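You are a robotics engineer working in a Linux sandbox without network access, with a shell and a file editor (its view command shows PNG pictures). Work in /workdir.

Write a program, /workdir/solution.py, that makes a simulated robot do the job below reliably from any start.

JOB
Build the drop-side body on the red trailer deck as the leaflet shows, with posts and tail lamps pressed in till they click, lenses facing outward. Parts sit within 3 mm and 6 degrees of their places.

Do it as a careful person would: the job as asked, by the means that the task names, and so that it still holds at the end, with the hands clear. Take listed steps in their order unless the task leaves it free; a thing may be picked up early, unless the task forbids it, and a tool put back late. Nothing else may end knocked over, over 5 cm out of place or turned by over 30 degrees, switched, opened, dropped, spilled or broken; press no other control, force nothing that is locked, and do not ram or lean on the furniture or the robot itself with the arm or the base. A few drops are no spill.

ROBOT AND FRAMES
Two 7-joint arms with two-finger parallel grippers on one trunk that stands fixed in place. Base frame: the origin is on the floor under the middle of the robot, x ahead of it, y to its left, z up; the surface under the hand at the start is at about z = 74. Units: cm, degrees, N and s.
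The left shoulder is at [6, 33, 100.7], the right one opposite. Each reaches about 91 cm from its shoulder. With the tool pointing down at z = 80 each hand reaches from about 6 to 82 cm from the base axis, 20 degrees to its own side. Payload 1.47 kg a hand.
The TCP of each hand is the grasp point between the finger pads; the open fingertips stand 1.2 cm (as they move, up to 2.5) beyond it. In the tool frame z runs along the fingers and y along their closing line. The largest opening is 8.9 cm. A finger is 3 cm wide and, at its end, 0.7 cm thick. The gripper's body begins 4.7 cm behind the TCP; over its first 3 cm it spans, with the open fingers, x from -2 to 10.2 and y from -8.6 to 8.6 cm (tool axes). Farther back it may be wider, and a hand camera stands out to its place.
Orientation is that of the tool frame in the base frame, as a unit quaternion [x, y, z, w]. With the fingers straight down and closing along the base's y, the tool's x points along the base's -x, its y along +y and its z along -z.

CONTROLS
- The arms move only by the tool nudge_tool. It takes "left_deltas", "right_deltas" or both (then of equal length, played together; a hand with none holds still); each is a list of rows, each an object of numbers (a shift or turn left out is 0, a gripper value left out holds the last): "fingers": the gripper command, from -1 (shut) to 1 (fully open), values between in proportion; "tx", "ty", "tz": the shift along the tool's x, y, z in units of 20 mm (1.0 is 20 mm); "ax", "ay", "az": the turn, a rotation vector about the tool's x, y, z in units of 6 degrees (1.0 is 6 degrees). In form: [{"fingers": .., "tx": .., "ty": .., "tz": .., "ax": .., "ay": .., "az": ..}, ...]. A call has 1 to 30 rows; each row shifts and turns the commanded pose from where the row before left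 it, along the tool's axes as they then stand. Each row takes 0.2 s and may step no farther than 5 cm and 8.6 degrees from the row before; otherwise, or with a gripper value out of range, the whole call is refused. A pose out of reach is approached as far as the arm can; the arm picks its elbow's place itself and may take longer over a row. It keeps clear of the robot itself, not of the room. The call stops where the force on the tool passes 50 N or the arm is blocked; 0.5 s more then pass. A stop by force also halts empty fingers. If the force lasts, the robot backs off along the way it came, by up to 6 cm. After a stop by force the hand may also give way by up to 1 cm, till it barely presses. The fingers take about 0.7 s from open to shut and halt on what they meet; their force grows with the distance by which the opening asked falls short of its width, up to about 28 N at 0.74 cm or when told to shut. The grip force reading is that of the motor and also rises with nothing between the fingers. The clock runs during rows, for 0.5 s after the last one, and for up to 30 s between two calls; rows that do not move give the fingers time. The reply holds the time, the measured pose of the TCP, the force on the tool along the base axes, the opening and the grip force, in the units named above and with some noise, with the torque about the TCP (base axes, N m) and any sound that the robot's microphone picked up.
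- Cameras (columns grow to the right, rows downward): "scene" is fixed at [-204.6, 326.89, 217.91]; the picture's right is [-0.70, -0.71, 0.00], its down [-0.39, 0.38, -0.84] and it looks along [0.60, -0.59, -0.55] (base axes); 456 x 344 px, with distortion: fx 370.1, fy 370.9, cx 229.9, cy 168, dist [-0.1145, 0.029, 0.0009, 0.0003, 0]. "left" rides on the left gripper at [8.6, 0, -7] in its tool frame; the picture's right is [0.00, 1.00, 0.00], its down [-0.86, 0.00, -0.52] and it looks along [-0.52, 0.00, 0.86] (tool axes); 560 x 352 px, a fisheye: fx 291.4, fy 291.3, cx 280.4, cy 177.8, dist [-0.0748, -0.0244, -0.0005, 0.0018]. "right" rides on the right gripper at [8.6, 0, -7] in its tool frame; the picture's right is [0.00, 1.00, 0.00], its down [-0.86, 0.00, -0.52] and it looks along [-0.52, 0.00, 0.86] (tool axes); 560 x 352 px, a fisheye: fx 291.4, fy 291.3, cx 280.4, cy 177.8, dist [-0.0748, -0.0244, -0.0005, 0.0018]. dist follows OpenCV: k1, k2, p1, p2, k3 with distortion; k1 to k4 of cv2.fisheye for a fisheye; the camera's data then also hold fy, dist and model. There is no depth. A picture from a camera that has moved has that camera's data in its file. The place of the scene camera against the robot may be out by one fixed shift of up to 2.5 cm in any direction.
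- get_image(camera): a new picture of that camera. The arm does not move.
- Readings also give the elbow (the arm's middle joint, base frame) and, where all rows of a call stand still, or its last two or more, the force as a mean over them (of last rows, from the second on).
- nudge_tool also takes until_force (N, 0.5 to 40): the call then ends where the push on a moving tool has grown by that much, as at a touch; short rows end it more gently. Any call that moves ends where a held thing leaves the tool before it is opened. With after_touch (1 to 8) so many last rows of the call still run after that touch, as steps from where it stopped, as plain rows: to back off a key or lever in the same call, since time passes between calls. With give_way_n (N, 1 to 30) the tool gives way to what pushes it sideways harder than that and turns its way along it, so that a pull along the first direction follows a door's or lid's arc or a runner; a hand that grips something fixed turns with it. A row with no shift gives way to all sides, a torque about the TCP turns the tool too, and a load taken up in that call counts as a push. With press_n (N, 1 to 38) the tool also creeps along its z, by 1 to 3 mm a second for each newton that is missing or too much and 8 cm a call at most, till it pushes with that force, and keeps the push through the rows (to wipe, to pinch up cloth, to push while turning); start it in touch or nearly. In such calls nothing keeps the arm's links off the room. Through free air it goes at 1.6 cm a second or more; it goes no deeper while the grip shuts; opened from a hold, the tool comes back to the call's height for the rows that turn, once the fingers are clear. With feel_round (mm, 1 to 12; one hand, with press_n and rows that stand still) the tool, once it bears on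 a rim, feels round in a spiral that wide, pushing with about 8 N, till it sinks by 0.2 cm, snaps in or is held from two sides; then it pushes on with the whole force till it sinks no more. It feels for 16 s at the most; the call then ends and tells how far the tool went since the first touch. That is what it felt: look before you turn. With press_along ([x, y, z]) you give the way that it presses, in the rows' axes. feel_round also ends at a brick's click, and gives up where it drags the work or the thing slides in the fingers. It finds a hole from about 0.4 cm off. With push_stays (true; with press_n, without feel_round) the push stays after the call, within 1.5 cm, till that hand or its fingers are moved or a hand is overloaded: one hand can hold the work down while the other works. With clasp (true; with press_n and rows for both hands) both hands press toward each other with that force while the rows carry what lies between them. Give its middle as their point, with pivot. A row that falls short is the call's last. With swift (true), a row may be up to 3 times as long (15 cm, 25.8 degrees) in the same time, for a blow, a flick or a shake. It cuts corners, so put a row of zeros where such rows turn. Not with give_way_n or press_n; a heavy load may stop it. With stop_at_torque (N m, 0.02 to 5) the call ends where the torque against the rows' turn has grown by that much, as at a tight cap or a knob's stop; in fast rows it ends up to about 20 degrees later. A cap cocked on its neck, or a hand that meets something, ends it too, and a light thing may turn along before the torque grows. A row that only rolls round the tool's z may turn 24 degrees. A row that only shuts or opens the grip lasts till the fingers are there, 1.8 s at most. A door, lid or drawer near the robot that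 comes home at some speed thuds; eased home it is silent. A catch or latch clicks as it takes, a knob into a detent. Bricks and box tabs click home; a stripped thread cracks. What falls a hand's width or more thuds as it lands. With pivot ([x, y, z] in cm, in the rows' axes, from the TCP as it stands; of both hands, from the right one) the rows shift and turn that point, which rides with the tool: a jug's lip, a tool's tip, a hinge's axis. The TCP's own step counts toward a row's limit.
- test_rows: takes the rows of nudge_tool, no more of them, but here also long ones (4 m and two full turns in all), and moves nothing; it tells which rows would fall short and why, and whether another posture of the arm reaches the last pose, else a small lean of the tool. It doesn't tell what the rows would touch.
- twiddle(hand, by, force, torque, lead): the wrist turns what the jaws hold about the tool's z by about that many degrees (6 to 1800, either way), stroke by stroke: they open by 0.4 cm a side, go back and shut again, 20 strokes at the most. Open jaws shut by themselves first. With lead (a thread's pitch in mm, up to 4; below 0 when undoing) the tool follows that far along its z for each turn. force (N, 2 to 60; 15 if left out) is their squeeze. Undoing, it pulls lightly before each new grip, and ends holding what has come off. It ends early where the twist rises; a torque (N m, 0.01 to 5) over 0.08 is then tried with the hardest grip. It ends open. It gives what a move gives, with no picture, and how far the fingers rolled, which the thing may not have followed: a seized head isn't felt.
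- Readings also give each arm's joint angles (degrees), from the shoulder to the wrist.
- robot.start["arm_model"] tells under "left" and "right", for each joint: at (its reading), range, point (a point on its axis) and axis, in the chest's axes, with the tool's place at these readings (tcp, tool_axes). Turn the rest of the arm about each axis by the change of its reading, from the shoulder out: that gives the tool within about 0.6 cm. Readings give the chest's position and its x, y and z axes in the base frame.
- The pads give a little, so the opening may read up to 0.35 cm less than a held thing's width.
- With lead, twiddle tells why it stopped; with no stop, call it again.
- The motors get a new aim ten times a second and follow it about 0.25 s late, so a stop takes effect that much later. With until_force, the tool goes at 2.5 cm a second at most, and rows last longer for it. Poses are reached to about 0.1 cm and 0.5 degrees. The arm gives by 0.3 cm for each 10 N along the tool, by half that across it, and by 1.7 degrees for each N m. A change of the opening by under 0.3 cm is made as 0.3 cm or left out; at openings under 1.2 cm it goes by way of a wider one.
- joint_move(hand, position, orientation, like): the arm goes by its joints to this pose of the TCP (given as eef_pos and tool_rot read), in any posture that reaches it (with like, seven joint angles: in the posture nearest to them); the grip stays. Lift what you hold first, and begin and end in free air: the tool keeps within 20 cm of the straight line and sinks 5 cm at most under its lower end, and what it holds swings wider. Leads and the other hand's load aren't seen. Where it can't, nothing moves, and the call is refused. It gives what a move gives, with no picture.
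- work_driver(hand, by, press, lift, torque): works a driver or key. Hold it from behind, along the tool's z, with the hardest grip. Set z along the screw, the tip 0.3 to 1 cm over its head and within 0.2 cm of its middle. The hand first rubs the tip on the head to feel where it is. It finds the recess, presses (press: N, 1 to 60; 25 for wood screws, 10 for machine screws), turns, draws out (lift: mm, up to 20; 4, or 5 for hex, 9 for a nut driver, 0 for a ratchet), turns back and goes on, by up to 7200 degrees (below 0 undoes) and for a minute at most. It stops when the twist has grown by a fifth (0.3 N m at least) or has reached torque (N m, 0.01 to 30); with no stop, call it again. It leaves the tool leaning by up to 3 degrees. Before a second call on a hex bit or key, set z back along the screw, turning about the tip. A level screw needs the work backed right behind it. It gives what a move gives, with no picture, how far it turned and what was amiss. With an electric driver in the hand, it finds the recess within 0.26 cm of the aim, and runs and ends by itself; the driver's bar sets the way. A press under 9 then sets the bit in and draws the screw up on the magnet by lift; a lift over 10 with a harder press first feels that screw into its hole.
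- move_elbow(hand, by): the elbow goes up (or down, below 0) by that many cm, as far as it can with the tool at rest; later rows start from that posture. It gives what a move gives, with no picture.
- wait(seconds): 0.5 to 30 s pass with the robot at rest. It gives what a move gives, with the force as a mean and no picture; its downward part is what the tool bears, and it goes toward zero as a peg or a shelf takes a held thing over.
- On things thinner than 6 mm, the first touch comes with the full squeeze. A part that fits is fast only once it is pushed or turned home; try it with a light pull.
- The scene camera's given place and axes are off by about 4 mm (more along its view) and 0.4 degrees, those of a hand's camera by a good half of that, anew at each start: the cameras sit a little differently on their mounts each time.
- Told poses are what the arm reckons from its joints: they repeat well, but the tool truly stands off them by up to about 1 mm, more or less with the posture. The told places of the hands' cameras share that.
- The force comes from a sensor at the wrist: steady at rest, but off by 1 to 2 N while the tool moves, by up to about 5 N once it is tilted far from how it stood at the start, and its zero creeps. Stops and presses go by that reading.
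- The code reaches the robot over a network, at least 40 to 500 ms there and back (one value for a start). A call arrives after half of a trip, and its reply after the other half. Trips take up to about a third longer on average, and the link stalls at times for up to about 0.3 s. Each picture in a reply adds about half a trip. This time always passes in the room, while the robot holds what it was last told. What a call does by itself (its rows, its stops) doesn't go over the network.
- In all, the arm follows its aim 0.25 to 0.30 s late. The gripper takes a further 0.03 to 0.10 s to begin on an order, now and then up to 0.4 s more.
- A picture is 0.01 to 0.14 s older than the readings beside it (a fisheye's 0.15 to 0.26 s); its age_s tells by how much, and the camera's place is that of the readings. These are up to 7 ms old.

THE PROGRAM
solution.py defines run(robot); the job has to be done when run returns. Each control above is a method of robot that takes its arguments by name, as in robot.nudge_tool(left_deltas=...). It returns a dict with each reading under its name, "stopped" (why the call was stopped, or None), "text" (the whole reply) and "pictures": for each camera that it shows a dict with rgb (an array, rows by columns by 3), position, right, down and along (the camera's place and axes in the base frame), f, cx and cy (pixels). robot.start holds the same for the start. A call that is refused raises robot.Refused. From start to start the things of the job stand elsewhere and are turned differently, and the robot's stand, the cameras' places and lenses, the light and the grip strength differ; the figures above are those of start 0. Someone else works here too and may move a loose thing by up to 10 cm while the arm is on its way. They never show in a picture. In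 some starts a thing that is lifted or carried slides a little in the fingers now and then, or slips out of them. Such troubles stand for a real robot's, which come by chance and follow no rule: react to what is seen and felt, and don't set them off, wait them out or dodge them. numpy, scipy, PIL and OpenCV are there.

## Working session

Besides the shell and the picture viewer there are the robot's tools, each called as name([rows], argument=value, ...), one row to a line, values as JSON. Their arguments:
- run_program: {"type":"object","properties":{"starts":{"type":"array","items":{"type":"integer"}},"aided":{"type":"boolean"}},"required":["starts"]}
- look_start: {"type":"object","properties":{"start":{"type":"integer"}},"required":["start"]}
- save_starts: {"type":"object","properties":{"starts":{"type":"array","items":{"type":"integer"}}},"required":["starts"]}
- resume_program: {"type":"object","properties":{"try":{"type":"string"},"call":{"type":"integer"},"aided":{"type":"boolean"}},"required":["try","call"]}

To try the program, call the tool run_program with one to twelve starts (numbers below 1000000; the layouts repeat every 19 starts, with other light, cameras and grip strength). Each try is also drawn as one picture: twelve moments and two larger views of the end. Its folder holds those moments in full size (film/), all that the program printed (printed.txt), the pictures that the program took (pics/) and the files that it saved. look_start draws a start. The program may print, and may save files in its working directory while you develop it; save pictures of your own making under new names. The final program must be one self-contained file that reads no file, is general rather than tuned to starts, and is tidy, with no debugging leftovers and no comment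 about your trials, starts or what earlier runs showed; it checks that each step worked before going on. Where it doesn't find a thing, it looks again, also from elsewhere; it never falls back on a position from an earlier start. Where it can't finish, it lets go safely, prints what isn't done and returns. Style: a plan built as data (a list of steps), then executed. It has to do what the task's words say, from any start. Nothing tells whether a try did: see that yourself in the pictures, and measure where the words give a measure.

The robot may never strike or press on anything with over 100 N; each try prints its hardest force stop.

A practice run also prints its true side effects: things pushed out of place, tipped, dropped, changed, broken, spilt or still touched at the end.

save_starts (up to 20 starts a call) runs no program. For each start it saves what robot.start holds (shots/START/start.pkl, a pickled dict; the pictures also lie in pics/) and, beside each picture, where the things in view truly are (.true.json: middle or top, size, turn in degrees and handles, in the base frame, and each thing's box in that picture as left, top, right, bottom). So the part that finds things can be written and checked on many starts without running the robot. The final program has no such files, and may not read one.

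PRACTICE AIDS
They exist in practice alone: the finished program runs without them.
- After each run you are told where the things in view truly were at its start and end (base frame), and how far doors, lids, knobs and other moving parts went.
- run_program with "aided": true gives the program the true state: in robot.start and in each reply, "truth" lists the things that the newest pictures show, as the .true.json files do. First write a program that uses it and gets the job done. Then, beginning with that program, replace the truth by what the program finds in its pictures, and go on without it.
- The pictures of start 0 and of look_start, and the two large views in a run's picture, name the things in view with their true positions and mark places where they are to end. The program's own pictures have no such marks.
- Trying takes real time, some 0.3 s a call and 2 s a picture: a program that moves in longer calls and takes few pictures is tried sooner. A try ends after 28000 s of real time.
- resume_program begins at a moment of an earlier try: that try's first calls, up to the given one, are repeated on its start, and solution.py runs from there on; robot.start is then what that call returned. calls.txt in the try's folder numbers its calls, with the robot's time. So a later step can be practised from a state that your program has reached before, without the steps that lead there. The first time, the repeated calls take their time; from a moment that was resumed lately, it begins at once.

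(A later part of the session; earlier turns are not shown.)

```bash
cd /workdir && cat src/65_scout.py
```

```text
# ---------------------------------------------------------------- looking

FROM_ABOVE = ((0, 31), (90, 25), (-90, 25), (-150, 10))  # bearings from the shoulder's side, and leans
ASLANT = ((0, 5), (80, 10))
RESTING = (0.5, 0.5, 0.03, 0.05, 0.05, 3.0)  # the freedoms of a thing on the table
SINKING = (0.06, 0.02, 0.25, 0.2, 1.5, 0.2)  # and those of a part between the fingers
SLIDING = (0.45, 0.05, 0.45, 0.5, 4.0, 0.5)
SURE, LIKELY, FAINT = 0.3, 0.19, 0.04  # merits of a sighting


def gaze(arm, point, span, bearing, lean):
    """The tool's pose from which its camera looks at the point from so far away."""
    tool = turn(z=bearing) @ turn(y=lean) @ DOWN
    camera = tool @ arm.mount
    return moved(tool, np.asarray(point) - span * camera[:3, 2] - camera[:3, 3])


def level(T, rests):
    """The pose nearest to T in which the thing lies exactly as in one of these rests."""
    rest = min((rest for rest, _ in rests), key=lambda rest: np.linalg.norm(rest[2] - T[2]))
    return pose((T[0, 3], T[1, 3], rest[2, 3]), (turn(z=heading(T @ inverse(rest))) @ rest)[:3, :3])


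def square(centre, half):
    return centre[:2] + [(-half, -half), (half, half)]


class Scout:
    """Keeps the bench true to what the cameras show."""

    def __init__(self, bench, pilot):
        self.bench, self.pilot = bench, pilot

    def glance(self, arm, tool):
        """A view from this pose, in which the hand's load counts as part of the fingers."""
        if arm.partner.load is None:
            self.pilot.park(arm.partner)
        if arm.load is None and arm.opening < WIDE_OPEN - 0.5:
            self.pilot.travel(arm, tool)
            arm.set_fingers(WIDE_OPEN)
        self.pilot.travel(arm, tool)
        view = arm.look()
        if arm.load is not None:
            view.fingers = Solids.join([view.fingers, arm.load.kind.shape.solids.at(arm.load.T)])
        return view

    def look_around(self, arm, point, span, angles=FROM_ABOVE):
        """Views of a point from several sides, each from as near as the hand can get."""
        inward = (arm.kinematics.shoulder - point) * (1, 1, 0)
        body, views = Body.join([arm.body, hand_body(WIDE_OPEN)]), []
        for bearing, lean in angles:
            bearing += np.degrees(np.arctan2(inward[1], inward[0]))
            tools = [gaze(arm, point + pull * unit(inward) + (0, aside, 0), span + back, bearing, lean) for pull, aside, back in
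                     sorted(itertools.product(range(0, 31, 3), (0, 6, 12), (0, 5, 10, 16)), key=sum)]
            room = self.bench.room(without=[arm.load])
            free = (tool for tool, strain in zip(tools, arm.kinematics.solve(tools)[1])
                    if strain < 15 and not body.at(tool).touches(room, 4.0))
            with suppress(Trouble):
                views += [self.glance(arm, tool) for tool in itertools.islice(free, 1)]
        return views

    def side_view(self, arm, part, leans=(31, 10)):
        """A view across a long part, which shows both of its ends."""
        inward = arm.kinematics.shoulder - part.centre
        bearing = (heading(part.T) - np.degrees(np.arctan2(inward[1], inward[0]))) % 180 - 90
        for lean in leans:
            for view in self.look_around(arm, part.centre, 25, [(bearing, lean)]):
                return view
        raise Trouble("there is no view of the %s" % part.kind.name)

    def flank_view(self, arm, part):
        """A slanting view of either flank of a long part that the other hand holds."""
        options = sorted(itertools.product((0, 5, 11), (0, -20, 20, -40, 40), (-20, -5, -35), (90, -90)),
                         key=lambda option: option[0] + abs(option[1]) / 5 + abs(option[2] + 20) / 5)
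        tools = [gaze(arm, part.centre, 25 + back, heading(part.T) + side + askew, lean) for back, askew, lean, side in options]
        room, body = self.pilot.room_for(arm), hand_body(WIDE_OPEN)
        free = (tool for tool, strain in zip(tools, arm.kinematics.solve(tools)[1])
                if strain < 15 and not body.at(tool).touches(room, 3.0))
        for tool in itertools.islice(free, 4):
            with suppress(Trouble):
                return self.glance(arm, tool)
        raise Trouble("there is no view of the %s" % part.kind.name)

    def overview(self, span=44):
        """Views that cover the whole work area."""
        views = []
        for arm in self.bench.arms:
            for x, y, lean in ((66, 36, 22), (58, 8, 31)):
                with suppress(Trouble):
                    views.append(self.glance(arm, gaze(arm, (x, y * arm.side, TABLE_Z), span, 180, lean)))
        return views

    def locate(self, sightings, shape, views, area, sure, likely):
        """The best sighting's pose, or None.  Unless it is sure, it gets closer looks, which join the views."""
        doubted = []
        for fit in sightings(views, area) if views else []:
            centre = carry(fit.T, shape.centre)
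            if fit.merit > sure:
                return fit.T
            if fit.merit > FAINT and len(doubted) < 3 and all(np.linalg.norm(centre - place) > 5 for place in doubted):
                doubted.append(centre)
                views += self.look_around(self.scout_for(centre), centre, 23, ASLANT)
                closer = sightings(best_views(views, centre, 4), square(centre, 8 + 1.5 * shape.radius))
                fit = max([replace(fit, merit=0.8 * fit.merit)] + closer, key=lambda fit: fit.merit)
                if fit.merit > likely:
                    return fit.T
        return None

    def discover(self, kind, views):
        """Adds a thing of this kind to the bench; the list of views grows if it takes more looks."""
        def sightings(views, area):
            return search(ColourMap(views, self.bench.solids(), area), shape, rests, kind.colours)

        shape = Shape.group([(kind.shape, np.eye(4))] + [(part.shape, T) for part, T in kind.load])
        for rests, span in ((kind.lying(TABLE_Z)[:1], 38), (kind.lying(TABLE_Z), 50), (kind.lying(TABLE_Z), None)):
            T = self.locate(sightings, shape, views, WORK_AREA, SURE, LIKELY)
            if T is not None:
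                return self.bench.add(kind, level(T, rests))
            views += self.overview(span) if span else []
        raise Impasse("the %s is nowhere to be seen" % kind.name)

    def survey(self, pictures):
        """Finds the deck, calibrates the cameras on it, and then finds everything else."""
        bench = self.bench
        views = [View(arm.hand, pictures[arm.hand], arm.T, arm.mount, arm.balance) for arm in bench.arms]
        views += self.overview()
        deck = bench.deck = self.discover(DECK, views)
        close = [view for arm in bench.arms[::-1] for view in self.look_around(arm, deck.T[:3, 3], 29)]
        others = Solids.join([TABLE, DECK.shape.solids.subset(slice(3)).at(deck.T)])
        front = max((deck.T @ side for side in BOTH_SIDES),
                    key=lambda T: verify(LEDGES, T, (0.3, 0.3, 0.03, 0.1, 0.1, 0.5), views + close, others, (5, 3, 2)).support)
        T, mounts = calibrate(front, close)
        deck.put(T, None)
        for viewer in views + bench.arms:
            viewer.mount = mounts.get(viewer.hand, viewer.mount)
        views += close
        for kind in (COMB, POST_BLOCK, BOW_RACK, POLE_REST):
            self.discover(kind, views)
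        bench.add(LEAFLET, find_leaflet(views, bench.solids()).T)
        bench.clutter = find_clutter(views, bench.solids())
        for kind in (TOOLBOX, LAMP, LAMP, EXTINGUISHER, LAMP_BLOCK):
            self.discover(kind, views)
        bench.clutter = find_clutter(views, bench.solids())

    def scout_for(self, point):
        """The arm that is to look at a point: the one that is busy anyway, else the nearer one."""
        return min(self.bench.arms, key=lambda arm: (arm.load is None, np.linalg.norm(arm.kinematics.shoulder - point)))

    def find_again(self, thing):
        """Searches for a thing that has been moved or dropped: first nearby, then all over the table."""
        def sightings(views, area):
            return search(ColourMap(views, known, area), shape, rests, kind.colours, tumbled=kind.entry > 0)

        bench, kind, shape = self.bench, thing.kind, self.bench.shape_of(thing)
        known = bench.scenery(without=bench.family(thing) + [arm.load for arm in bench.arms])
        centre = np.r_[thing.centre[:2], TABLE_Z + 2]
        views = self.look_around(self.scout_for(centre), centre, 32, FROM_ABOVE[:3])
        if thing.socket:
            holder, local = thing.socket
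            fit = verify(shape, holder.T @ local, (0.3, 0.3, 0.3, 2, 2, 3), views, known, (5, 3, 2))
            taken = any(other.kind is kind and distance(other.T, fit.T) < 1 for other in bench.others([thing]))
            if not taken and fit.merit > LIKELY and fit.good(0.45 if kind is POLE else 0.6):
                return thing.put(fit.T, holder)
        rests = [rest for height in (bench.floors(centre) if kind.entry else [TABLE_Z]) for rest in kind.lying(height)]
        for area, span, likely in ((square(centre, 16 + shape.radius), 44, SURE), (WORK_AREA, 36, SURE), (WORK_AREA, None, LIKELY)):
            T = self.locate(sightings, shape, views, area, np.inf if kind.entry else SURE, likely)
            if T is not None:
                if distance(T, thing.T) < 0.5:
                    thing.clarity *= 0.7
                flat = level(T, rests)
                leans = kind.entry and (distance(flat, T) > 0.4 or angle_between(flat, T) > 3)
                return self.note_place(thing, T if leans else flat, views)
            views += self.overview(span) if span else []
        raise Impasse("the %s is nowhere to be seen" % kind.name)

    def note_place(self, thing, T, views):
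        """Puts a thing where it was found.  A panel that stands is looked at from the side."""
        if thing.kind.marks:
            T = max((T, T @ UPSIDE_DOWN), key=lambda T: T[:3, 2] @ thing.T[:3, 2])
        thing.put(T, None)
        views = best_views(views, thing.centre, 4)
        if thing.kind.marks and abs(T[2, 1]) < 0.7:
            with suppress(Trouble):
                views.append(self.side_view(self.scout_for(thing.centre), thing, (-15, 0)))
        self.turn_upright(thing, views)

    def turn_upright(self, thing, views):
        """A loose panel's outline does not tell its top from its foot; its markings do."""
        if thing.kind.marks and uprightness(thing.kind, thing.T, [self.sight(view, thing) for view in views]) < -0.02:
            thing.put(thing.T @ UPSIDE_DOWN, thing.parent)

    def sight(self, view, thing):
        """A view with all that it shows besides this thing and what that bears."""
        partner = next(arm for arm in self.bench.arms if arm.hand != view.hand)
        return view, Solids.join([self.bench.solids(without=self.bench.family(thing)), view.fingers, partner.solids])

    def refit(self, view, thing, freedom, pivot, reaches=(6, 3, 2), offset=np.eye(4)):
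        """The fit, in one view, of a thing with all that it bears."""
        shape, sight = self.bench.shape_of(thing), self.sight(view, thing)
        fit = fit_shape(shape, thing.T @ pivot @ offset @ inverse(pivot), freedom, [sight], reaches, pivot)
        if thing.kind is POLE:  # only its caps tell where it lies lengthwise, and its gleaming outline is faint
            along = cap_offset(fit.T, *sight)
            if abs(along) > 0.45:
                fit = fit_shape(shape, fit.T @ shift(along), freedom, [sight], reaches, pivot)
            fit.support *= 1.35
        return fit

    def is_there(self, view, part, fit, support):
        """Whether the view shows both the edges and the colours of a part where a fit has it."""
        return fit.good(support) and colour_agreement(part.kind.shape, fit.T, [self.sight(view, part)])[0] > 0.5

    def confirm(self, view, thing, point):
        """Corrects the pose of a thing on the table around a point of it.  If it is gone, calls the move off."""
        fit = self.refit(view, thing, RESTING, inverse(thing.T) @ pose(point), (12, 6, 3, 2))
        if thing.kind.entry and thing.kind is not POLE:
            known = Solids.join([self.bench.solids(without=[thing]), view.fingers])
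            rest = shift(*-thing.T[:2, 3]) @ thing.T
            rivals = search(ColourMap([view], known, square(point, 5)), thing.kind.shape, [(rest, 360)], thing.kind.colours, 4)
            fit = max([fit] + [rival for rival in rivals if rival.support > fit.support + 0.03 and rival.good()], key=lambda fit: fit.support)
        if not fit.good(thing.clarity):
            thing.lose()
            raise Trouble("the %s was not where it had been" % thing.kind.name)
        before, points = thing.T, thing.kind.shape.face_points
        thing.put(thing.kind.twin_near(fit.T, before), thing.parent)
        self.turn_upright(thing, [view])
        if np.linalg.norm(carry(thing.T, points) - carry(before, points), axis=1).max() > 1.0:
            raise Trouble("the %s lies otherwise than it seemed" % thing.kind.name)

    def confirm_part(self, view, part):
        """The same for a part wherever it is: loose, in a holder, on the deck or in the other hand."""
        if part.parent is None:
            return self.confirm(view, part, part.centre)
        if isinstance(part.parent, Thing):
            self.confirm(view, part.parent, part.centre)
        elif not self.refit(view, part, (0.3, 0.15, 0.05, 0.5, 0.5, 2), pose(part.kind.shape.centre)).good(0.5):
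            self.refit_load(view, part.parent)
        freedom = (0.02 if part.kind is POLE else 0.3, 0.15, 0.05, 0.5, 0.5, 2)
        fit = self.refit(view, part, freedom, pose(part.kind.shape.centre))
        if fit.good(0.4):
            part.put(fit.T, part.parent)
        elif isinstance(part.parent, Thing):
            part.lose()
            raise Trouble("the %s was not in its place" % part.kind.name)

    def swung_fits(self, view, arm, support):
        """What a wide search finds for a part that has slid or swung between the fingers."""
        slips = [shift(x, 0, z) @ turn(y=angle)
                 for x, z in ((0, 0), (-0.8, 0.6), (0.8, 0.6)) for angle in range(-35, 36, 7)]
        fits = [self.refit(view, arm.load, SLIDING, arm.grip.tool, (9, 5, 3, 2), slip) for slip in slips]
        return [fit for fit in fits if self.is_there(view, arm.load, fit, support)]

    def refit_load(self, view, arm):
        """Corrects the pose of a part that has sunk between the fingers by its weight; True if it may have moved."""
        part, tool = arm.load, arm.grip.tool
        slopes = {max(-20, round(np.degrees(np.arctan2(-T[2, 0], -T[2, 2])), -1)) for T in (arm.T, arm.took_at)}
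        fits = [self.refit(view, part, SINKING, tool @ turn(y=slope), offset=shift(z=drop))
                for slope in slopes for drop in (0, 0.35, 0.7, 1.1)]
        unclear = not any(fit.good(0.5) for fit in fits)
        if unclear and not part.kind.is_long:
            fits += self.swung_fits(view, arm, 0.55)
        slips = [(fit, six_of(inverse(part.T @ tool) @ fit.T @ tool)) for fit in fits if fit.good(0.4)]
        if not slips:
            return True
        _, slip = max(slips, key=lambda option: option[0].support - 0.3 * np.linalg.norm(option[1][:3]))
        slid = np.linalg.norm(slip[:3]) > 0.25 or abs(slip[4]) > 2.5
        part.put(part.T @ tool @ twist(slip if slid else 0.3 * slip) @ inverse(tool), arm)
        return slid or unclear

    def confirm_load(self, view, arm, in_doubt=False):
        """Checks how a part sits in the hand.  A long one is seen only edge on: in doubt, the other hand looks."""
        if (self.refit_load(view, arm) or in_doubt) and arm.load.kind.is_long:
            self.confirm_from_side(arm)

    def confirm_from_side(self, arm):
        """Corrects the pose of a held part by a view of the other hand, which the deck ties to this one's."""
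        part, deck = arm.load, self.bench.deck
        with suppress(Trouble):
            view = self.flank_view(arm.partner, part)
            seen = self.refit(view, deck, (0.3, 0.3, 0.2, 0.2, 0.2, 1), inverse(deck.T) @ pose(part.centre))
            if seen.good(0.45, 60):
                view.tool = deck.T @ inverse(seen.T) @ view.tool
            fit = self.refit(view, part, SLIDING, arm.grip.tool, (12, 8, 5, 3, 2))
            if not fit.good(0.6):
                fit = max([fit] + self.swung_fits(view, arm, fit.support + 0.05), key=lambda fit: fit.support)
            if self.is_there(view, part, fit, 0.45):
                part.put(fit.T, arm)
        self.pilot.park(arm.partner)
        if part.lost:
            raise Trouble("the %s slipped out of the fingers" % part.kind.name)

    def misfit(self, view, part):
        """How far a part is off the pose that it should have, in cm and degrees.  Corrects that pose."""
        self.confirm(view, part.parent or part, part.centre)
        should, pivot = part.T, pose(part.kind.shape.centre)
        if part.kind is POLE:
            fit = self.refit(view, part, (0.8, 0.3, 0.1, 1.5, 1.5, 2), pivot, (10, 6, 3, 2))
        else:
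            fit = self.refit(view, part, (0.1, 0.25, 0.2, 1.5, 1.5, 2), pivot)
        if not self.is_there(view, part, fit, 0.35):
            part.lose()
            raise Trouble("the %s is not in its place" % part.kind.name)
        part.put(fit.T, part.parent)
        off = (inverse(should @ pivot) @ fit.T @ pivot)[:3, 3]
        return np.linalg.norm(off * (1, 0.3, 0.3) if part.kind is POLE else off), angle_between(fit.T, should)
```

```bash
cd /workdir && cat src/70_builder.py; cat dev/trace.py; cat dev/lg.sh
```

```text
# ---------------------------------------------------------------- building

CLICK_FORCES = (26, 34)
ATTEMPTS = 12


class Builder:
    """Carries out the moves of the parts, and checks each."""

    def __init__(self, robot):
        left, right = arms = [Arm(robot, hand) for hand in HANDS]
        left.partner, right.partner = right, left
        self.bench = Bench(arms)
        self.pilot = Pilot(self.bench)
        self.scout = Scout(self.bench, self.pilot)
        self.dragged = np.zeros(3)

    # ---- holding and letting go

    def grasp(self, thing, move):
        """Brings the open hand to its grip and shuts it."""
        arm, grip = move.arm, move.grip
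        if arm.partner.load is None:
            self.pilot.park(arm.partner)
        if abs(arm.opening - grip.opening) > 0.2:
            arm.set_fingers(grip.opening)
        self.pilot.travel(arm, hover(thing.T @ grip.tool))
        self.scout.confirm_part(arm.look(), thing)
        tool = thing.T @ grip.tool
        arrived = arm.slide(threshold(tool), tool, pace=1.0, until_force=7) or distance(arm.T, tool) < 0.25
        if arrived:
            arm.set_fingers(0)
        if not (arrived and grip.closes_at(arm.opening)):
            self.withdraw(arm, grip.opening)
            raise Trouble("the fingers missed the %s" % thing.kind.name)

    @staticmethod
    def withdraw(arm, opening):
        arm.load = arm.grip = None
        arm.set_fingers(opening)
        arm.slide(threshold(arm.aim), hover(arm.aim), pace=1.5)

    def release(self, arm, parent):
        arm.load.put(arm.load.T, parent)
        self.withdraw(arm, arm.grip.opening)

    @staticmethod
    def adopt(move):
        """Of the symmetric ways to describe how the part is held, takes the one that this move has."""
        arm, part = move.arm, move.arm.load
        part.local, arm.grip = part.kind.twin_near(part.local, inverse(move.grip.tool)), move.grip

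    # ---- the moves

    def take(self, part, move):
        arm, giver = move.arm, part.parent
        if part.kind is POLE and giver not in (move.arm.partner, self.bench.deck):
            self.scout.misfit(self.scout.side_view(arm, part), part)
        self.grasp(part, move)
        part.socket, part.seat = (giver, part.local) if isinstance(giver, Thing) else None, None
        off = six_of(inverse(arm.T) @ part.T @ move.grip.tool) * (1, 0, 1, 0, 1, 0)
        part.put(arm.T @ twist(off) @ inverse(move.grip.tool), arm)
        arm.load, arm.grip, arm.took_at = part, move.grip, arm.T
        if isinstance(giver, Arm):
            self.withdraw(giver, giver.grip.opening)
            self.pilot.park(giver)
        else:
            arm.slide(moved(arm.aim, (part.kind.entry + 1.8 if giver is self.bench.deck else 3.0) * UP), pace=1.0)

    def offer(self, part, move):
        self.pilot.park(move.arm.partner)
        self.pilot.travel(move.arm, move.place @ move.grip.tool)
        self.scout.confirm_load(move.arm.look(), move.arm)

    def rest(self, part, move):
        arm = move.arm
        self.adopt(move)
        self.pilot.park(arm.partner)
        self.pilot.travel(arm, moved(move.place @ inverse(part.local), 2.5 * UP))
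        self.scout.confirm_load(arm.look(), arm)
        goal = move.place @ inverse(part.local)
        arm.slide(moved(goal, 1.5 * UP), moved(goal, -0.5 * UP), pace=0.25, until_force=2.5)
        self.release(arm, None)
        part.put(moved(move.place, -0.04 * UP), None)

    def drag(self, holder, move):
        arm, by = move.arm, move.place[:3, 3] - holder.T[:3, 3]
        self.grasp(holder, move)
        start = arm.aim
        arm.slide(moved(start, drag_corner(by)), moved(start, by), pace=0.5, until_force=12)
        gone = (arm.T - start)[:3, 3] * (1, 1, 0)
        holder.put(moved(holder.T, gone), None)
        self.dragged += gone
        self.withdraw(arm, move.grip.opening)
        if np.linalg.norm(gone) < 0.5 * np.linalg.norm(by):
            raise Trouble("the %s does not budge" % holder.kind.name)

    def sweep(self, part, move):
        arm, tool = move.arm, part.T @ move.grip.tool
        self.pilot.park(arm.partner)
        arm.set_fingers(0)
        self.pilot.travel(arm, hover(tool))
        if not arm.slide(threshold(tool), moved(tool, 0.5 * UP), moved(tool, -1.5 * UP), pace=0.4, until_force=2.5):
            arm.slide(moved(arm.aim, (move.place - part.T)[:3, 3]), pace=0.3, press_n=4, press_along=arm.downward)
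        arm.slide(moved(arm.aim, 3 * UP), hover(moved(arm.aim, 2 * UP)), pace=1.5)
        part.put(move.place, None)
        part.lose()
        raise Trouble("the %s had to be pulled into the open" % part.kind.name)

    def seat(self, part, move):
        arm, deck, entry = move.arm, self.bench.deck, part.kind.entry
        self.adopt(move)
        self.pilot.park(arm.partner)
        for attempt in range(3):
            self.pilot.travel(arm, moved(deck.T @ move.seat @ inverse(part.local), (entry + 1.8) * UP))
            view = arm.look()
            self.scout.confirm(view, deck, (deck.T @ move.seat)[:3, 3])
            self.scout.confirm_load(view, arm, in_doubt=attempt > 0 or part.socket is None or part.kind is POLE)
            goal, part.socket = deck.T @ move.seat @ inverse(part.local), (deck, move.seat)
            sag = max(0.0, (goal - deck.T @ move.seat @ move.grip.tool)[2, 3]) if part.kind.clicks else 0.0
            if self.insert(arm, goal, part.kind, sag):
                break
            arm.slide(moved(arm.aim, (goal[2, 3] + entry + 1.8 - arm.aim[2, 3]) * UP), pace=1.0)
        else:
            raise Trouble("the %s does not go in" % part.kind.name)
        if part.kind.clicks:
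            self.press(arm, CLICK_FORCES)
        self.release(arm, deck)
        part.local = move.seat
        if part.kind.clicks and not arm.clicked:
            self.scout.misfit(arm.look(), part)
            self.press_from_above(arm, part)
            part.local = move.seat
        self.check_seat(part, move)

    @staticmethod
    def insert(arm, goal, kind, sag):
        """Lowers the part into its socket, feeling for it if it lands on the rim; True if it got low enough.

        The part seems to have sunk in the fingers by sag; that counts only once the socket has been felt.
        """
        def height():
            return arm.T[2, 3] - goal[2, 3]

        enough = min(0.9, 0.6 * kind.entry + 0.1 * kind.clicks)
        arm.slide(moved(goal, (kind.entry + 1.3) * UP), pace=1.0)
        arm.clicked, landed = False, np.inf
        while landed - height() > 0.3:
            arm.slide(moved(arm.aim, (goal[2, 3] - 0.6 - arm.aim[2, 3]) * UP), pace=0.3, until_force=5)
            landed = height()
            if landed + sag > enough:
                arm.slide(still=4, press_n=8, feel_round=4, press_along=arm.downward)
            if np.linalg.norm((arm.T - goal)[:2, 3]) > 0.55:
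                break
            if height() + (0 if "sank" in str(arm.stopped) else sag) <= enough:
                return True
        return False

    @staticmethod
    def press(arm, forces):
        """Pushes down, harder each time, till a click is heard."""
        for force in forces:
            if not arm.clicked:
                arm.slide(moved(arm.aim, -4.0 * UP), pace=0.15, until_force=force)

    def press_from_above(self, arm, part):
        """Pushes a part home with the shut fingers."""
        top = carry(part.T, part.kind.shape.face_points)[:, 2].max()
        tool = moved(arm.aim, np.r_[part.T[:2, 3], top + 1.5] - carry(arm.aim, (0, 0, fingertip(0))))
        arm.set_fingers(0)
        self.pilot.travel(arm, tool)
        arm.slide(moved(tool, -2.0 * UP), pace=0.3, until_force=5)
        self.press(arm, CLICK_FORCES)
        arm.slide(tool, hover(tool), pace=1.5)

    def check_seat(self, part, move):
        """Counts the part as fitted if it has clicked, or if the camera shows it in its place."""
        arm = move.arm
        if not (part.kind.clicks and arm.clicked):
            view = self.scout.side_view(arm, part) if part.kind is POLE else arm.look()
            if np.divide(self.scout.misfit(view, part), part.kind.slack).max() > 1 + 0.15 * part.refits:
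                part.refits += 1
                raise Trouble("the %s does not sit right" % part.kind.name)
        part.local = part.seat = move.seat

    # ---- the plan

    def open_seats(self, step):
        return [seat for seat in step.seats if not any(thing.seat is seat for thing in self.bench.things)]

    def next_moves(self, step, shunned):
        """The part of this step that is to be moved next, and its moves."""
        bench, seats = self.bench, self.open_seats(step)
        held = [arm.load for arm in bench.arms if arm.load is not None]
        parts = held or sorted((thing for thing in bench.things if thing.kind is step.kind and thing.seat is None),
                               key=lambda part: part.T[0, 3])
        plans = itertools.chain(((part, plan_moves(bench, part, seats, shunned)) for part in parts),
                                ((part, plan_set_down(bench, part.parent)) for part in held),
                                ((part, plan_sweep(bench, part)) for part in parts if part.parent is None))
        for part, moves in plans:
            if moves:
                return part, moves
        raise Impasse("no hand can bring a %s to its place" % step.kind.name)

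    def persist(self, work, attempts=ATTEMPTS):
        """Does a piece of work, beginning anew after each trouble."""
        for _ in range(attempts):
            try:
                for thing in self.bench.things:
                    if thing.lost:
                        self.scout.find_again(thing)
                return work()
            except Trouble as trouble:
                reason = str(trouble)
                print("Trying again:", reason)
        raise Impasse(reason)

    def fit_part(self, step, shunned):
        """Fits one more part of the step."""
        wanting = len(self.open_seats(step))
        while len(self.open_seats(step)) >= wanting:
            part, moves = self.next_moves(step, shunned)
            for move in moves:
                shunned.append(move.grip)
                getattr(self, move.act)(self.bench.comb if move.act == "drag" else part, move)
                shunned.pop()

    def return_comb(self):
        """Pushes the comb back to about where it stood."""
        def left_over(by):
            return np.linalg.norm(self.dragged + by)

        shifts = [np.array([x, y, 0.0]) for x in range(15) for y in range(-14, 15)]
        while left_over(0) > 2.5:
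            helpful = sorted((by for by in shifts if left_over(by) < left_over(0) - 1), key=left_over)
            move = next(drags(self.bench, self.bench.comb, helpful), None)
            if move is None:
                return
            self.drag(self.bench.comb, move)

    def carry_out(self, step):
        while self.open_seats(step):
            self.persist(partial(self.fit_part, step, []))
        if not any(thing.parent is self.bench.comb for thing in self.bench.things):
            with suppress(Impasse):
                self.persist(self.return_comb, 3)

    def stand_back(self):
        """Lays down whatever a hand still holds, and takes both hands away."""
        for arm in self.bench.arms:
            with suppress(Trouble):
                for move in plan_set_down(self.bench, arm) if arm.load is not None else []:
                    self.rest(arm.load, move)
            with suppress(Trouble):
                if arm.load is not None:
                    arm.slide(moved(arm.aim, (TABLE_Z - arm.aim[2, 3]) * UP), pace=0.5, until_force=3)
                    self.release(arm, None)
            with suppress(Trouble):
                self.pilot.park(arm)


def run(robot):
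    builder = Builder(robot)
    try:
        builder.scout.survey(robot.start["pictures"])
        for step in PLAN:
            builder.carry_out(step)
    except (Impasse, Trouble, robot.Refused) as reason:
        print("Stopped: %s." % reason)
    builder.stand_back()
    for step in PLAN:
        if builder.open_seats(step):
            print("Not done: %d x %s." % (len(builder.open_seats(step)), step.kind.name))


import pickle, time, traceback, os
np.set_printoptions(precision=2,suppress=True,linewidth=190)
LOG=open('log.txt','w',buffering=1); T0=time.time(); COUNT={'call':0,'pic':0}; CTX={}
def log(*a): print(*a,file=LOG)
def f2(v): return '['+' '.join('%.2f'%x for x in v)+']'
def wrap(cls,name,before=None,after=None):
    raw=cls.__dict__[name] if isinstance(cls,type) else globals()[name]; old=raw.__func__ if isinstance(raw,staticmethod) else raw
    def new(*a,**k):
        c=before(*a,**k) if before else None
        r=old(*a,**k)
        if after: after(r,c,*a,**k)
        return r
    if isinstance(cls,type): setattr(cls,name,staticmethod(new) if isinstance(raw,staticmethod) else new)
    else: globals()[name]=new
def _call(self,control,**arguments):
    COUNT['call']+=1
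    try: reply=control(**arguments)
    except self.robot.Refused as e: log('   REFUSED',self.hand,str(e)[:200]); raise
    CTX['reply']=reply
    try: _oldcall(self,lambda **k:reply)
    except Trouble: state(self,'DROP',self.T); raise
_oldcall=Arm._call; Arm._call=_call
def brief(t): return (t or '').replace('the force on the tool changed by as much as was asked; the commanded pose now lies on the row\'s line, as far along as the tool got','UF').replace(' hand)',')').replace('the commanded pose','cp')[:230]
def state(a,tag,goal):
    r=CTX.get('reply',{}); log('   #%d t%.0f'%(COUNT['call'],r.get('clock',0)),a.hand[0],tag,f2(a.T[:3,3]),'e',f2(a.T[:3,3]-goal[:3,3]),'%.1f'%angle_between(a.T,goal),'F',np.round(a.force,0),'w%.2f'%a.opening,brief(a.stopped),r.get('heard') or '')
wrap(Arm,'slide',lambda a,*t,**k:a.aim,lambda r,c,a,*t,**k:state(a,'slide'+''.join(' %s%s'%(n[0],v) for n,v in k.items() if n in('until_force','press_n')),t[-1] if t else c))
wrap(Arm,'swing',None,lambda r,c,a,t:state(a,'swing' if r else 'SWINGFAIL',t))
wrap(Arm,'set_fingers',None,lambda r,c,a,o:state(a,'fing%.1f'%o,a.aim))
def _look(r,c,a):
    COUNT['call']+=1; COUNT['pic']+=1; r.name='%03d'%COUNT['pic']; d=dict(r.__dict__); d['image']=r.image.astype(np.float16); b=CTX.get('bench')
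    if b: d['things']=[(t.kind.name,t.T,type(t.parent).__name__) for t in b.things if not t.lost]; d['truth']=CTX.get('truth'); d['grip']=a.grip and a.grip.tool; d['partner']=(a.partner.T,a.partner.opening)
    pickle.dump(d,open('v_%s.pkl'%r.name,'wb')); log('   #%d look'%COUNT['call'],a.hand[0],r.name)
wrap(Arm,'look',None,_look)
class Spy:
    def __init__(s,r): s.r=r
    def __getattr__(s,k): return getattr(s.r,k)
    def get_image(s,**k):
        r=s.r.get_image(**k); CTX['truth']=r.get('truth'); return r
wrap(Scout,'refit',None,lambda f,c,s,view,thing,freedom,pivot,*a,**k:None if k or len(a)>1 else log('  fit',thing.kind.name,f2(six_of(inverse(thing.T@pivot)@f.T@pivot)),'%.2f %.0f'%(f.support,f.amount)))
wrap(None,'search',None,lambda f,c,cm,shape,rests,colours,*a,**k:log('  search',' '.join('%.2f'%x.merit for x in f[:3]),np.round(carry(f[0].T,shape.centre),1)) if f and not a else None)
wrap(Scout,'refit_load',lambda s,v,a:a.load.T@a.grip.tool,lambda r,c,s,v,a:log('  fit load',f2(six_of(inverse(c)@a.load.T@a.grip.tool)),'0.00 0'))
wrap(Scout,'misfit',None,lambda r,c,*a:log('  misfit %.2f %.1f'%r))
wrap(Scout,'find_again',lambda s,t:log('  FIND AGAIN',t.kind.name))
def _snap(tag):
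    b=CTX['bench']; idx={id(t):i for i,t in enumerate(b.things)}
    pickle.dump(dict(things=[(t.kind.name,t.local,t.parent.hand if isinstance(t.parent,Arm) else idx.get(id(t.parent)),None if t.seat is None else [(i,j) for i,st in enumerate(PLAN) for j,s in enumerate(st.seats) if s is t.seat][0]) for t in b.things],clutter=b.clutter,
        arms=[(a.mount,a.aim,a.balance,None if a.grip is None else a.load.kind.grips.index(a.grip),a.told_mount) for a in b.arms],start=CTX['start'],dragged=CTX['builder'].dragged,extra=[(t.lost,t.socket and (idx[id(t.socket[0])],t.socket[1])) for t in b.things]),open('s_%04d.pkl'%COUNT['call'],'wb'))
for _n in('take','offer','rest','drag','sweep','seat'):
    wrap(Builder,_n,(lambda n:lambda s,p,m:log('%s %s %s lean %.0f at %s real %.0f'%(n.upper(),p.kind.name,m.arm.hand,np.degrees(np.arccos(np.clip(-(m.place@m.grip.tool)[2,2],-1,1))),f2(m.place[:3,3]),time.time()-T0)))(_n))
wrap(Builder,'next_moves',lambda s,*a:(_snap(''),log('== resume at',COUNT['call'])))
wrap(Scout,'find_again',lambda s,*a:(_snap(''),log('== resume at',COUNT['call'])))
wrap(Builder,'insert',None,lambda r,c,arm,goal,*a:log('  inserted',r,f2(arm.T[:3,3]-goal[:3,3])))
_oldinit=Trouble.__init__
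def _tinit(self,*a): log('  TROUBLE',*a); _oldinit(self,*a)
Trouble.__init__=_tinit
def _init(r,c,s,robot):
    CTX['bench']=s.bench; CTX['builder']=s
wrap(Builder,'__init__',None,_init)
KINDS={k.name:k for k in (DECK,COMB,POST_BLOCK,BOW_RACK,POLE_REST,LEAFLET,TOOLBOX,LAMP,EXTINGUISHER,LAMP_BLOCK,POST,BOW,POLE,SIDE_PANEL,TAILGATE,HEADBOARD)}
_run=run
def run(robot):
    if 'arm_model' in robot.start and robot.start['clock']<0.01:
        CTX['start']={k:({h:{q:(x[::64,::64] if q=='rgb' else x) for q,x in p.items()} for h,p in v.items()} if k=='pictures' else v) for k,v in robot.start.items()}
    else:
        d=pickle.load(open(open('/workdir/dev/resume.txt').read().strip(),'rb')); CTX['start']=d['start']; now=robot.start; real=robot
        class Rb:
            start=d['start']
            def __getattr__(s,k): return getattr(real,k)
        robot=Rb()
        def restore(self,views):
            b=self.bench; b.clutter=d['clutter']; b.things=[Thing(KINDS[n],l) for n,l,_,_ in d['things']]; b.deck=b.things[0]; CTX['builder'].dragged=d['dragged']
            for t,(_,_,p,seat) in zip(b.things,d['things']):
                t.parent=None if p is None else b.arms[HANDS.index(p)] if isinstance(p,str) else b.things[p]; t.seat=None if seat is None else PLAN[seat[0]].seats[seat[1]]
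                if isinstance(p,str): t.parent.load=t
            for t,(lost,so) in zip(b.things,d['extra']): t.lost=lost; t.socket=so and (b.things[so[0]],so[1])
            for a,(m,aim,bal,g,tm) in zip(b.arms,d['arms']):
                a.read(now); a.mount,a.aim,a.balance,a.told_mount=m,aim,bal,tm; a.grip=None if g is None else a.load.kind.grips[g]
            COUNT['call']=int(open('/workdir/dev/resume.txt').read().strip()[-8:-4])
        Scout.survey=restore
    try: _run(Spy(robot))
    except Exception: log(traceback.format_exc()); print(traceback.format_exc()[-600:])
    import resource; log('END real %.0f cpu %.0f mem %d'%(time.time()-T0,time.process_time(),resource.getrusage(resource.RUSAGE_SELF).ru_maxrss/1024))

if os.path.exists('/workdir/dev/drop.txt'):
    import random
    DROP=eval(open('/workdir/dev/drop.txt').read()); RND=random.Random()
    def _let_fall(arm,why):
        log('FORCED DROP',arm.load.kind.name,why,f2(arm.load.centre)); arm.load.fallen=getattr(arm.load,'fallen',0)+1
        arm._play([{'fingers':float(min(1,2*(arm.opening+1.0)/WIDE_OPEN-1))},{'tz':0.}]); part=arm.load; arm.load=arm.grip=None; part.lose(); raise Trouble('forced drop')
    _swing=Arm.swing
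    def swing(arm,target):
        part=arm.load
        if part is not None and not getattr(part,'fallen',0) and RND.random()<DROP.get(part.kind.name,0):
            q=arm.kinematics.solve(target)[0][0]; s=RND.random()*1.15-.15
            if s>0: _swing(arm,arm.kinematics.forward((arm.joints+s*(q-arm.joints))[None])[0][0])
            _let_fall(arm,'swing %.2f'%s)
        return _swing(arm,target)
    Arm.swing=swing
    _take=Builder.take
    def take(s,part,move):
        _take(s,part,move)
        if not getattr(part,'fallen',0) and part.socket and RND.random()<DROP.get(part.kind.name,0)*.3: _let_fall(move.arm,'lift')
    Builder.take=take
    _carry=Builder.carry_out
    def carry_out(s,step):
        while True:
            try: return _carry(s,step)
            except Impasse as e:
                log('GIVE UP',e); s.stand_back()
                loose=[t for t in s.bench.things if t.kind is step.kind and t.seat is None]; t=max(loose,key=lambda t:(t.lost,t.parent is None))
                if t.lost: t.put(shift(0,300,0),None)
                t.seat=s.open_seats(step)[0]
                for o in s.bench.things: o.lost=False
    Builder.carry_out=carry_out
def _found(r,c,s,t):
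    s.pilot; tr=[x for x in CTX.get('truth') or [] if t.kind.name.split()[-1] in x['name']]
    x=min(tr,key=lambda x:np.linalg.norm(x['centre']-t.centre)) if tr else None
    log('  FOUND',f2(t.centre),'up',f2(t.T[2,:3]),type(t.parent).__name__,'truth',x and (f2(x['centre']-t.centre),x['tilt']))
wrap(Scout,'find_again',None,_found)
if os.path.exists('/workdir/dev/limit.txt'):
    LEFT=[int(open('/workdir/dev/limit.txt').read())]
    def _count(r,c,*a):
        LEFT[0]-=1
        if LEFT[0]<=0: raise Impasse('dev limit')
    wrap(Builder,'fit_part',None,_count)
def _tru(t):
    tr=[x for x in CTX.get('truth') or [] if t.kind.name.split()[-1] in x['name']]
    x=min(tr,key=lambda x:np.linalg.norm(x['centre']-t.centre)) if tr else None
    return '' if x is None else 'truth-belief %s'%f2((x['centre']-t.centre)@t.T[:3,:3])
wrap(Scout,'confirm_from_side',lambda s,a:(a.load,a.load.T,a.load.centre),lambda r,c,s,a:log('  SIDE',f2((c[0].centre-c[2])@c[1][:3,:3]),'%.1f'%angle_between(c[1],c[0].T),_tru(c[0])))
#!/bin/bash
# lg.sh run from to : log without plain travel lines
sed -n "${2:-1},${3:-99999}p" /workdir/runs/$1*/log.txt | grep -v -E "^   #[0-9]+ t[0-9]+ [lr] (swing|slide|slide u7) \[[^]]*\] e \[[^]]*\] [0-9.]+ F \[[^]]*\] w[0-9.]+ *$" | grep -v -E "resume at|fing[1-9]" | sed -E 's/; cp is now the measured one//; s/stopped in row [0-9]+ \((left|right)\)://; s/ t[0-9]+ / /; s/  +/ /g'
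```

```bash
cd /workdir && cat dev/y45.py dev/y46.py dev/lib2.py dev/ed.py; ls dev | tr '\n' ' '; ls runs
```

```text
from lib2 import *
B=snap('028_start60',519); b=B.bench; arm=b.arms[0]; P=B.pilot
target=arm.berth; print(arm.aim.round(2), arm.partner.T[:3,3], b.top())
room=P.room_for(arm); body=arm.body; wt=Body.join([room,TRUNK]); plain=b.room(without=[arm.partner.load])
for pull, rise in sorted(itertools.product((0, 8, 16, 28), (3, 8, 15)), key=sum):
    (first, here, _), (last, there, reached) = (P.aloft(arm, T, b.top() + rise, pull) for T in (arm.aim, target))
    swing = arm.kinematics.forward(np.linspace(here, there, 3 + int(abs(there - here).max() / 8)))[0]
    f=lambda Ts,r,m=0:''.join('x' if body.at(T).touches(r,m) else '.' for T in Ts)
    print(pull,rise,first[:3,3],last[:3,3],reached,f(swing[1:],wt,1.5),f(swing[1:],plain,1.5),f(straight(arm.aim, first),room),f(straight(target,last),room),f(straight(target,last),plain))
print(here,there)
from lib2 import *
for run,calls,step in (('028_start53',(60,79,97),0),):
  for c in calls:
    B=snap(run,c); b=B.bench
    part=[t for t in b.things if t.kind is PLAN[step].kind and t.seat is None][0]
    m=plan_sweep(b,part)[0]; g=m.grip.tool
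    tips=carry(g,[(-1.5,0,2.5),(1.5,0,2.5)]); by=(m.place-part.T)[:3,3]
    print(c,'tip edges in part',tips.round(2).tolist(),'by',by@part.T[:3,:3],'centre',part.centre, 'tool z',g[:3,2])
    room=b.room(without=[part]); print('gaps',np.sort(room.solids.gaps(part.centre[None])[:,0])[:8])
    cl=Solids.of(b.clutter); near=cl.gaps(part.centre[None])[:,0]<8
    for lo,hi in zip(*cl.subset(near).bounds()): print('   ',lo,hi)
import glob,pickle,sys,time,json
sys.path.insert(0,'/workdir/dev')
import und
from und import load,save,grid
for _f in sorted(glob.glob('/workdir/src/*.py')): exec(compile(open(_f).read(),_f,'exec'))
np.set_printoptions(precision=2,suppress=True,linewidth=190)
def ldv(f):
    v=View.__new__(View); d=load(f); d={k:x for k,x in d.items() if k not in('fingers','clear','likeness')}; v.__dict__.update(d); v.image=v.image.astype(np.float32); return v
CAL=load('/workdir/dev/cal19b.pkl')
def views_of(s):
    d=glob.glob(f'/workdir/runs/01[12]_start{s}')[0]; vs=[ldv(f) for f in sorted(glob.glob(d+'/v_*.pkl'))]
    for v in vs: v.mount=CAL[s][1][v.hand]
    return vs
def tt(n,s):
    out=[]
    for c in('left','right','scene'):
        for t in json.load(open(f'/workdir/shots/{s}/pics/000_{c}.true.json'))['things']:
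            if t['name']==n and not any(np.allclose(t['centre'],o['centre']) for o in out): out.append(t)
    return out
def show(v,box=None,s=2,g=.75,marks=None):
    im=(255*np.clip(v.image/255,0,1)**g).astype(np.uint8)
    im=cv2.resize(im,None,fx=s,fy=s,interpolation=cv2.INTER_CUBIC)
    for pts,c in marks or []:
        px,ins=v.pixels(pts)
        for p in px[ins]:
            x,y=np.rint((p+.5)*s-.5).astype(int); im[y:y+1+(s>=2),x:x+1+(s>=2)]=c
    if box is not None:
        if len(box)==3:
            c=v.pixels(np.array(box[0],float))[0]; x=int(np.clip(c[0]-box[1]/2,0,560-box[1])); y=int(np.clip(c[1]-box[2]/2,0,352-box[2])); box=(x,y,x+box[1],y+box[2])
        im=im[int(box[1]*s):int(box[1]*s)+int((box[3]-box[1])*s),int(box[0]*s):int(box[0]*s)+int((box[2]-box[0])*s)]
    im=np.ascontiguousarray(im[::-1,::-1]); cv2.putText(im,str(getattr(v,'name','')),(5,16),0,0.55,(255,255,0),1); return im
def edge_marks(view,shape,T,others):
    e=expected_edges(view,shape,T,others)
    if not len(e.points): return []
    rays,trust=match_edges(view,e,T,2); err=edge_errors(view,e,T,rays)[0]; ok=(trust>.3)&(abs(err)<1.2); P=carry(T,e.points)
    return [(P[ok],(0,255,0)),(P[~ok],(255,0,255))]
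def tile(ims,cols,out='/workdir/v/a.png'):
    h=max(i.shape[0] for i in ims); w=max(i.shape[1] for i in ims); M=np.zeros(((len(ims)+cols-1)//cols*h,cols*w,3),np.uint8)
    for k,i in enumerate(ims): M[k//cols*h:k//cols*h+i.shape[0],k%cols*w:k%cols*w+i.shape[1]]=i
    save(out,M)
def rect(view,F,ur,vr,ppc,gamma=1.0):
    a=np.arange(ur[0],ur[1],1/ppc); b=np.arange(vr[0],vr[1],1/ppc)
    P=F[:3,3]+a[None,:,None]*F[:3,0]+b[:,None,None]*F[:3,1]
    m=view.pixels(P)[0].astype(np.float32)
    im=cv2.remap(view.image,m,None,cv2.INTER_CUBIC); im=(255*np.clip(im/255,0,1)**gamma).astype(np.uint8)
    return grid(im,ur,vr,ppc)
def edge_table(shape,sights,minn=8):
    """sights: (view, T, others)"""
    rows={}
    for v,T,o in sights:
        e=expected_edges(v,shape,T,o)
        if not len(e.points): continue
        r,tr=match_edges(v,e,T,3); err,sl,_=edge_errors(v,e,T,r); sl=sl@T[:3,:3]
        for p,w,r,s,t in zip(e.points,e.ways,err,sl,tr):
            if t<.3 or abs(r)>3: continue
            a=int(np.argmax(abs(w))); k=(a,)+tuple(np.round(np.delete(p,a),2)); rows.setdefault(k,[]).append(np.r_[np.delete(s,a),r])
    for k in sorted(rows):
        A=np.array(rows[k])
        if len(A)<minn: continue
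        d=-np.linalg.solve(A[:,:2].T@A[:,:2]+np.eye(2)*50,A[:,:2].T@A[:,2]); print('xyz'[k[0]],np.array(k[1:]),len(A),'->',np.array(k[1:])+d)
def campose(pic): return camera_pose(pic)
def toolpose(st,h): return pose(st[h+'_eef_pos'],Rotation.from_quat(st[h+'_tool_rot']).as_matrix())
def V(n,h,run='005_start3'):
    st=load('/workdir/shots/3/start.pkl'); M=inverse(toolpose(st,h))@campose(st['pictures'][h]); pic=load(f'/workdir/runs/{run}/snap_{n}.pkl')['pic']
    v=View(h,pic,campose(pic)@inverse(M),load('/workdir/dev/cal3.pkl')[0][h],white_balance(st['pictures'][h]['rgb'])); v.name=n; return v
def oth(v,extra=[]): return Solids.join([TABLE,v.fingers]+extra)
def smooth_support(shape,T,v,o):
    e=expected_edges(v,shape,T,o)
    if not len(e.points): return 0,0
    r,tr=match_edges(v,e,T,3); err=edge_errors(v,e,T,r)[0]
    return float(e.weights@(np.minimum(1.5*tr,1)/(1+(err/.8)**2))),float(e.weights.sum())
def tune(make,par,groups,free,steps=(.08,.04,.02),fixed=()):
    """groups: [ [T, views, extra] ]; coordinate descent over the sizes"""
    def cost(par,keep=False):
        S,off=make(**par); a=b=0
        for g in groups:
            sights=[(v,oth(v,g[2])) for v in g[1]]; T0=g[0]@off
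            T=fit_shape(S,T0,free,sights,(3,2),level_pivot(S,T0)).T
            if keep: g.append(T) if len(g)==3 else g.__setitem__(3,T)
            for v,o in sights: x,y=smooth_support(S,T,v,o); a+=x; b+=y
        return a/b
    best=cost(par); print('start %.3f'%best)
    for st in steps:
        for k in par:
            if k in fixed: continue
            for d in(st,-st):
                moved_=False
                while True:
                    q=dict(par); q[k]=round(par[k]+d,3); c=cost(q)
                    if c>best+.001: best,par,moved_=c,q,True
                    else: break
                if moved_: break
        print('%.3f'%best,par)
    cost(par,True); return make(**par)[0]
KINDS={k.name:k for k in (DECK,COMB,POST_BLOCK,BOW_RACK,POLE_REST,LEAFLET,TOOLBOX,LAMP,EXTINGUISHER,LAMP_BLOCK,POST,BOW,POLE,SIDE_PANEL,TAILGATE,HEADBOARD)}
import re
def seats_of(run):
    """(kind, first view, rim heights, final height, check view)"""
    out=[]; cur=None
    for l in open(run+'/log.txt'):
        if re.match(r'[A-Z]{3,} ',l):
            cur=None
            if l.startswith('SEAT'): cur=dict(kind=re.match(r'SEAT (.*?) (left|right)',l).group(1),views=[],fit=None,h=[],fin=None,lean=int(l.split('lean ')[1].split()[0])); out.append(cur)
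        elif cur is not None:
            if 'FIND AGAIN' in l: cur=None
            elif ' look ' in l: cur['views'].append(int(l.split()[-1]))
            elif l.startswith('  fit') and cur['fit'] is None: cur['fit']=[float(x) for x in re.search(r'\[(.*?)\]',l).group(1).split()]
            elif 'inserted' in l and cur['fin'] is None: cur['fin']=float(l.split()[-1][:-1]); cur['ok']='True' in l
            elif 'misfit' in l: cur['check']=cur['views'][-1]
    return [c for c in out if c['views']]
def others_in(v,T): return Solids.join([TABLE,v.fingers]+[KINDS[m].shape.solids.at(t) for m,t,p in v.things if t is not T])
def snap(run,call,start=None):
    d=load(f'/workdir/runs/{run}/s_{call:04d}.pkl')
    class Rb: start=load(f"/workdir/shots/{int(run.split('start')[1])%19}/start.pkl")
    Rb.start.update({k:v for k,v in d['start'].items() if k!='pictures'})
    B=Builder(Rb); b=B.bench; b.clutter=d['clutter']; b.things=[Thing(KINDS[n],l) for n,l,_,_ in d['things']]; b.deck=b.things[0]
    for t,(_,_,p,seat) in zip(b.things,d['things']):
        t.parent=None if p is None else b.arms[HANDS.index(p)] if isinstance(p,str) else b.things[p]; t.seat=None if seat is None else PLAN[seat[0]].seats[seat[1]]
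        if isinstance(p,str): t.parent.load=t
    for t,(lost,so) in zip(b.things,d['extra']): t.lost=lost; t.socket=so and (b.things[so[0]],so[1])
    for a,(m,aim,bal,g,tm) in zip(b.arms,d['arms']):
        a.mount,a.aim,a.T=m,aim,aim; a.joints=a.kinematics.solve(aim)[0][0]; a.grip=None if g is None else a.load.kind.grips[g]
        if a.grip: a.opening=a.grip.width
    return B
def desc(r):
    o=''
    for m in r:
        t=m.place@m.grip.tool; o+=f"{m.act[0]}{m.arm.hand[0].upper()}{np.degrees(np.arccos(np.clip(-t[2,2],-1,1))):.0f}"; st=strains(m.arm,t)[0]; o+=(f'({st:.0f})' if st>8 else '')+'-'
    return o[:-1]
def sub(p,*pairs):
    p='/workdir/'+p; s=open(p).read()
    for a,b in pairs:
        assert a in s,a
        s=s.replace(a,b)
    open(p,'w').write(s)
def between_marks(p,a,b,new):
    p='/workdir/'+p; s=open(p).read(); i=s.index(a); j=s.index(b,i) if b else len(s)
    open(p,'w').write(s[:i]+new+s[j:])
base0.py cal19.pkl cal19b.pkl cal3.pkl drop.off e1.py e10.py e11.py e12.py e13.py e14.py e15.py e16.py e17.py e18.py e19.py e2.py e20.py e21.py e22.py e23.py e24.py e3.py ed.py ex1.py ex2.py ex3.py ex4.py fing.pkl kin0.py lg.py lg.sh lib.py lib2.py probe1.py r1.py r2.py r3.py r4.py r5.py r6.py reach.py resume.txt rr.sh t1.py t10.py t11.py t2.py t3.py t4.py t5.py t6.py t7.py t8.py t9.py trace.py u1.py u2.py u3.py u4.py und.py w0.pkl w1.pkl w10.pkl w11.pkl w12.pkl w13.pkl w14.pkl w15.pkl w16.pkl w17.pkl w18.pkl w2.pkl w3.pkl w4.pkl w5.pkl w6.pkl w7.pkl w8.pkl w9.pkl x1.py x2.py x3.py xb.py y1.py y10.py y11.py y12.py y13.py y14.py y15.py y16.py y17.py y18.py y19.py y2.py y20.py y21.py y22.py y23.py y24.py y25.py y26.py y27.py y28.py y29.py y3.py y30.py y31.py y32.py y33.py y34.py y35.py y36.py y37.py y38.py y39.py y4.py y40.py y41.py y42.py y43.py y44.py y45.py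 y46.py y5.py y6.py y7.py y8.py y9.py 002_start3
003_start3
004_start3
005_start3
006_start3
007_start3
008_start3
009_start3
010_start3
011_start0
011_start1
011_start2
011_start3
011_start4
011_start5
011_start6
011_start7
011_start8
011_start9
012_start10
012_start11
012_start12
012_start13
012_start14
012_start15
012_start16
012_start17
012_start18
013_start3
014_start3
015_start3
016_start3
017_start3
018_start3
019_start0
019_start4
019_start6
019_start8
020_start1
020_start2
020_start5
020_start7
021_start1
022_start1
023_start24
023_start26
023_start28
023_start29
023_start30
023_start31
024_start30
025_start30
026_start20
026_start32
026_start33
026_start34
026_start35
026_start36
026_start37
026_start45
027_start38
027_start40
027_start41
027_start42
027_start43
027_start44
027_start46
027_start47
027_start48
027_start49
027_start50
027_start55
028_start42
028_start49
028_start51
028_start52
028_start53
028_start60
028_start61
028_start68
029_start53
030_start53
031_start53
```

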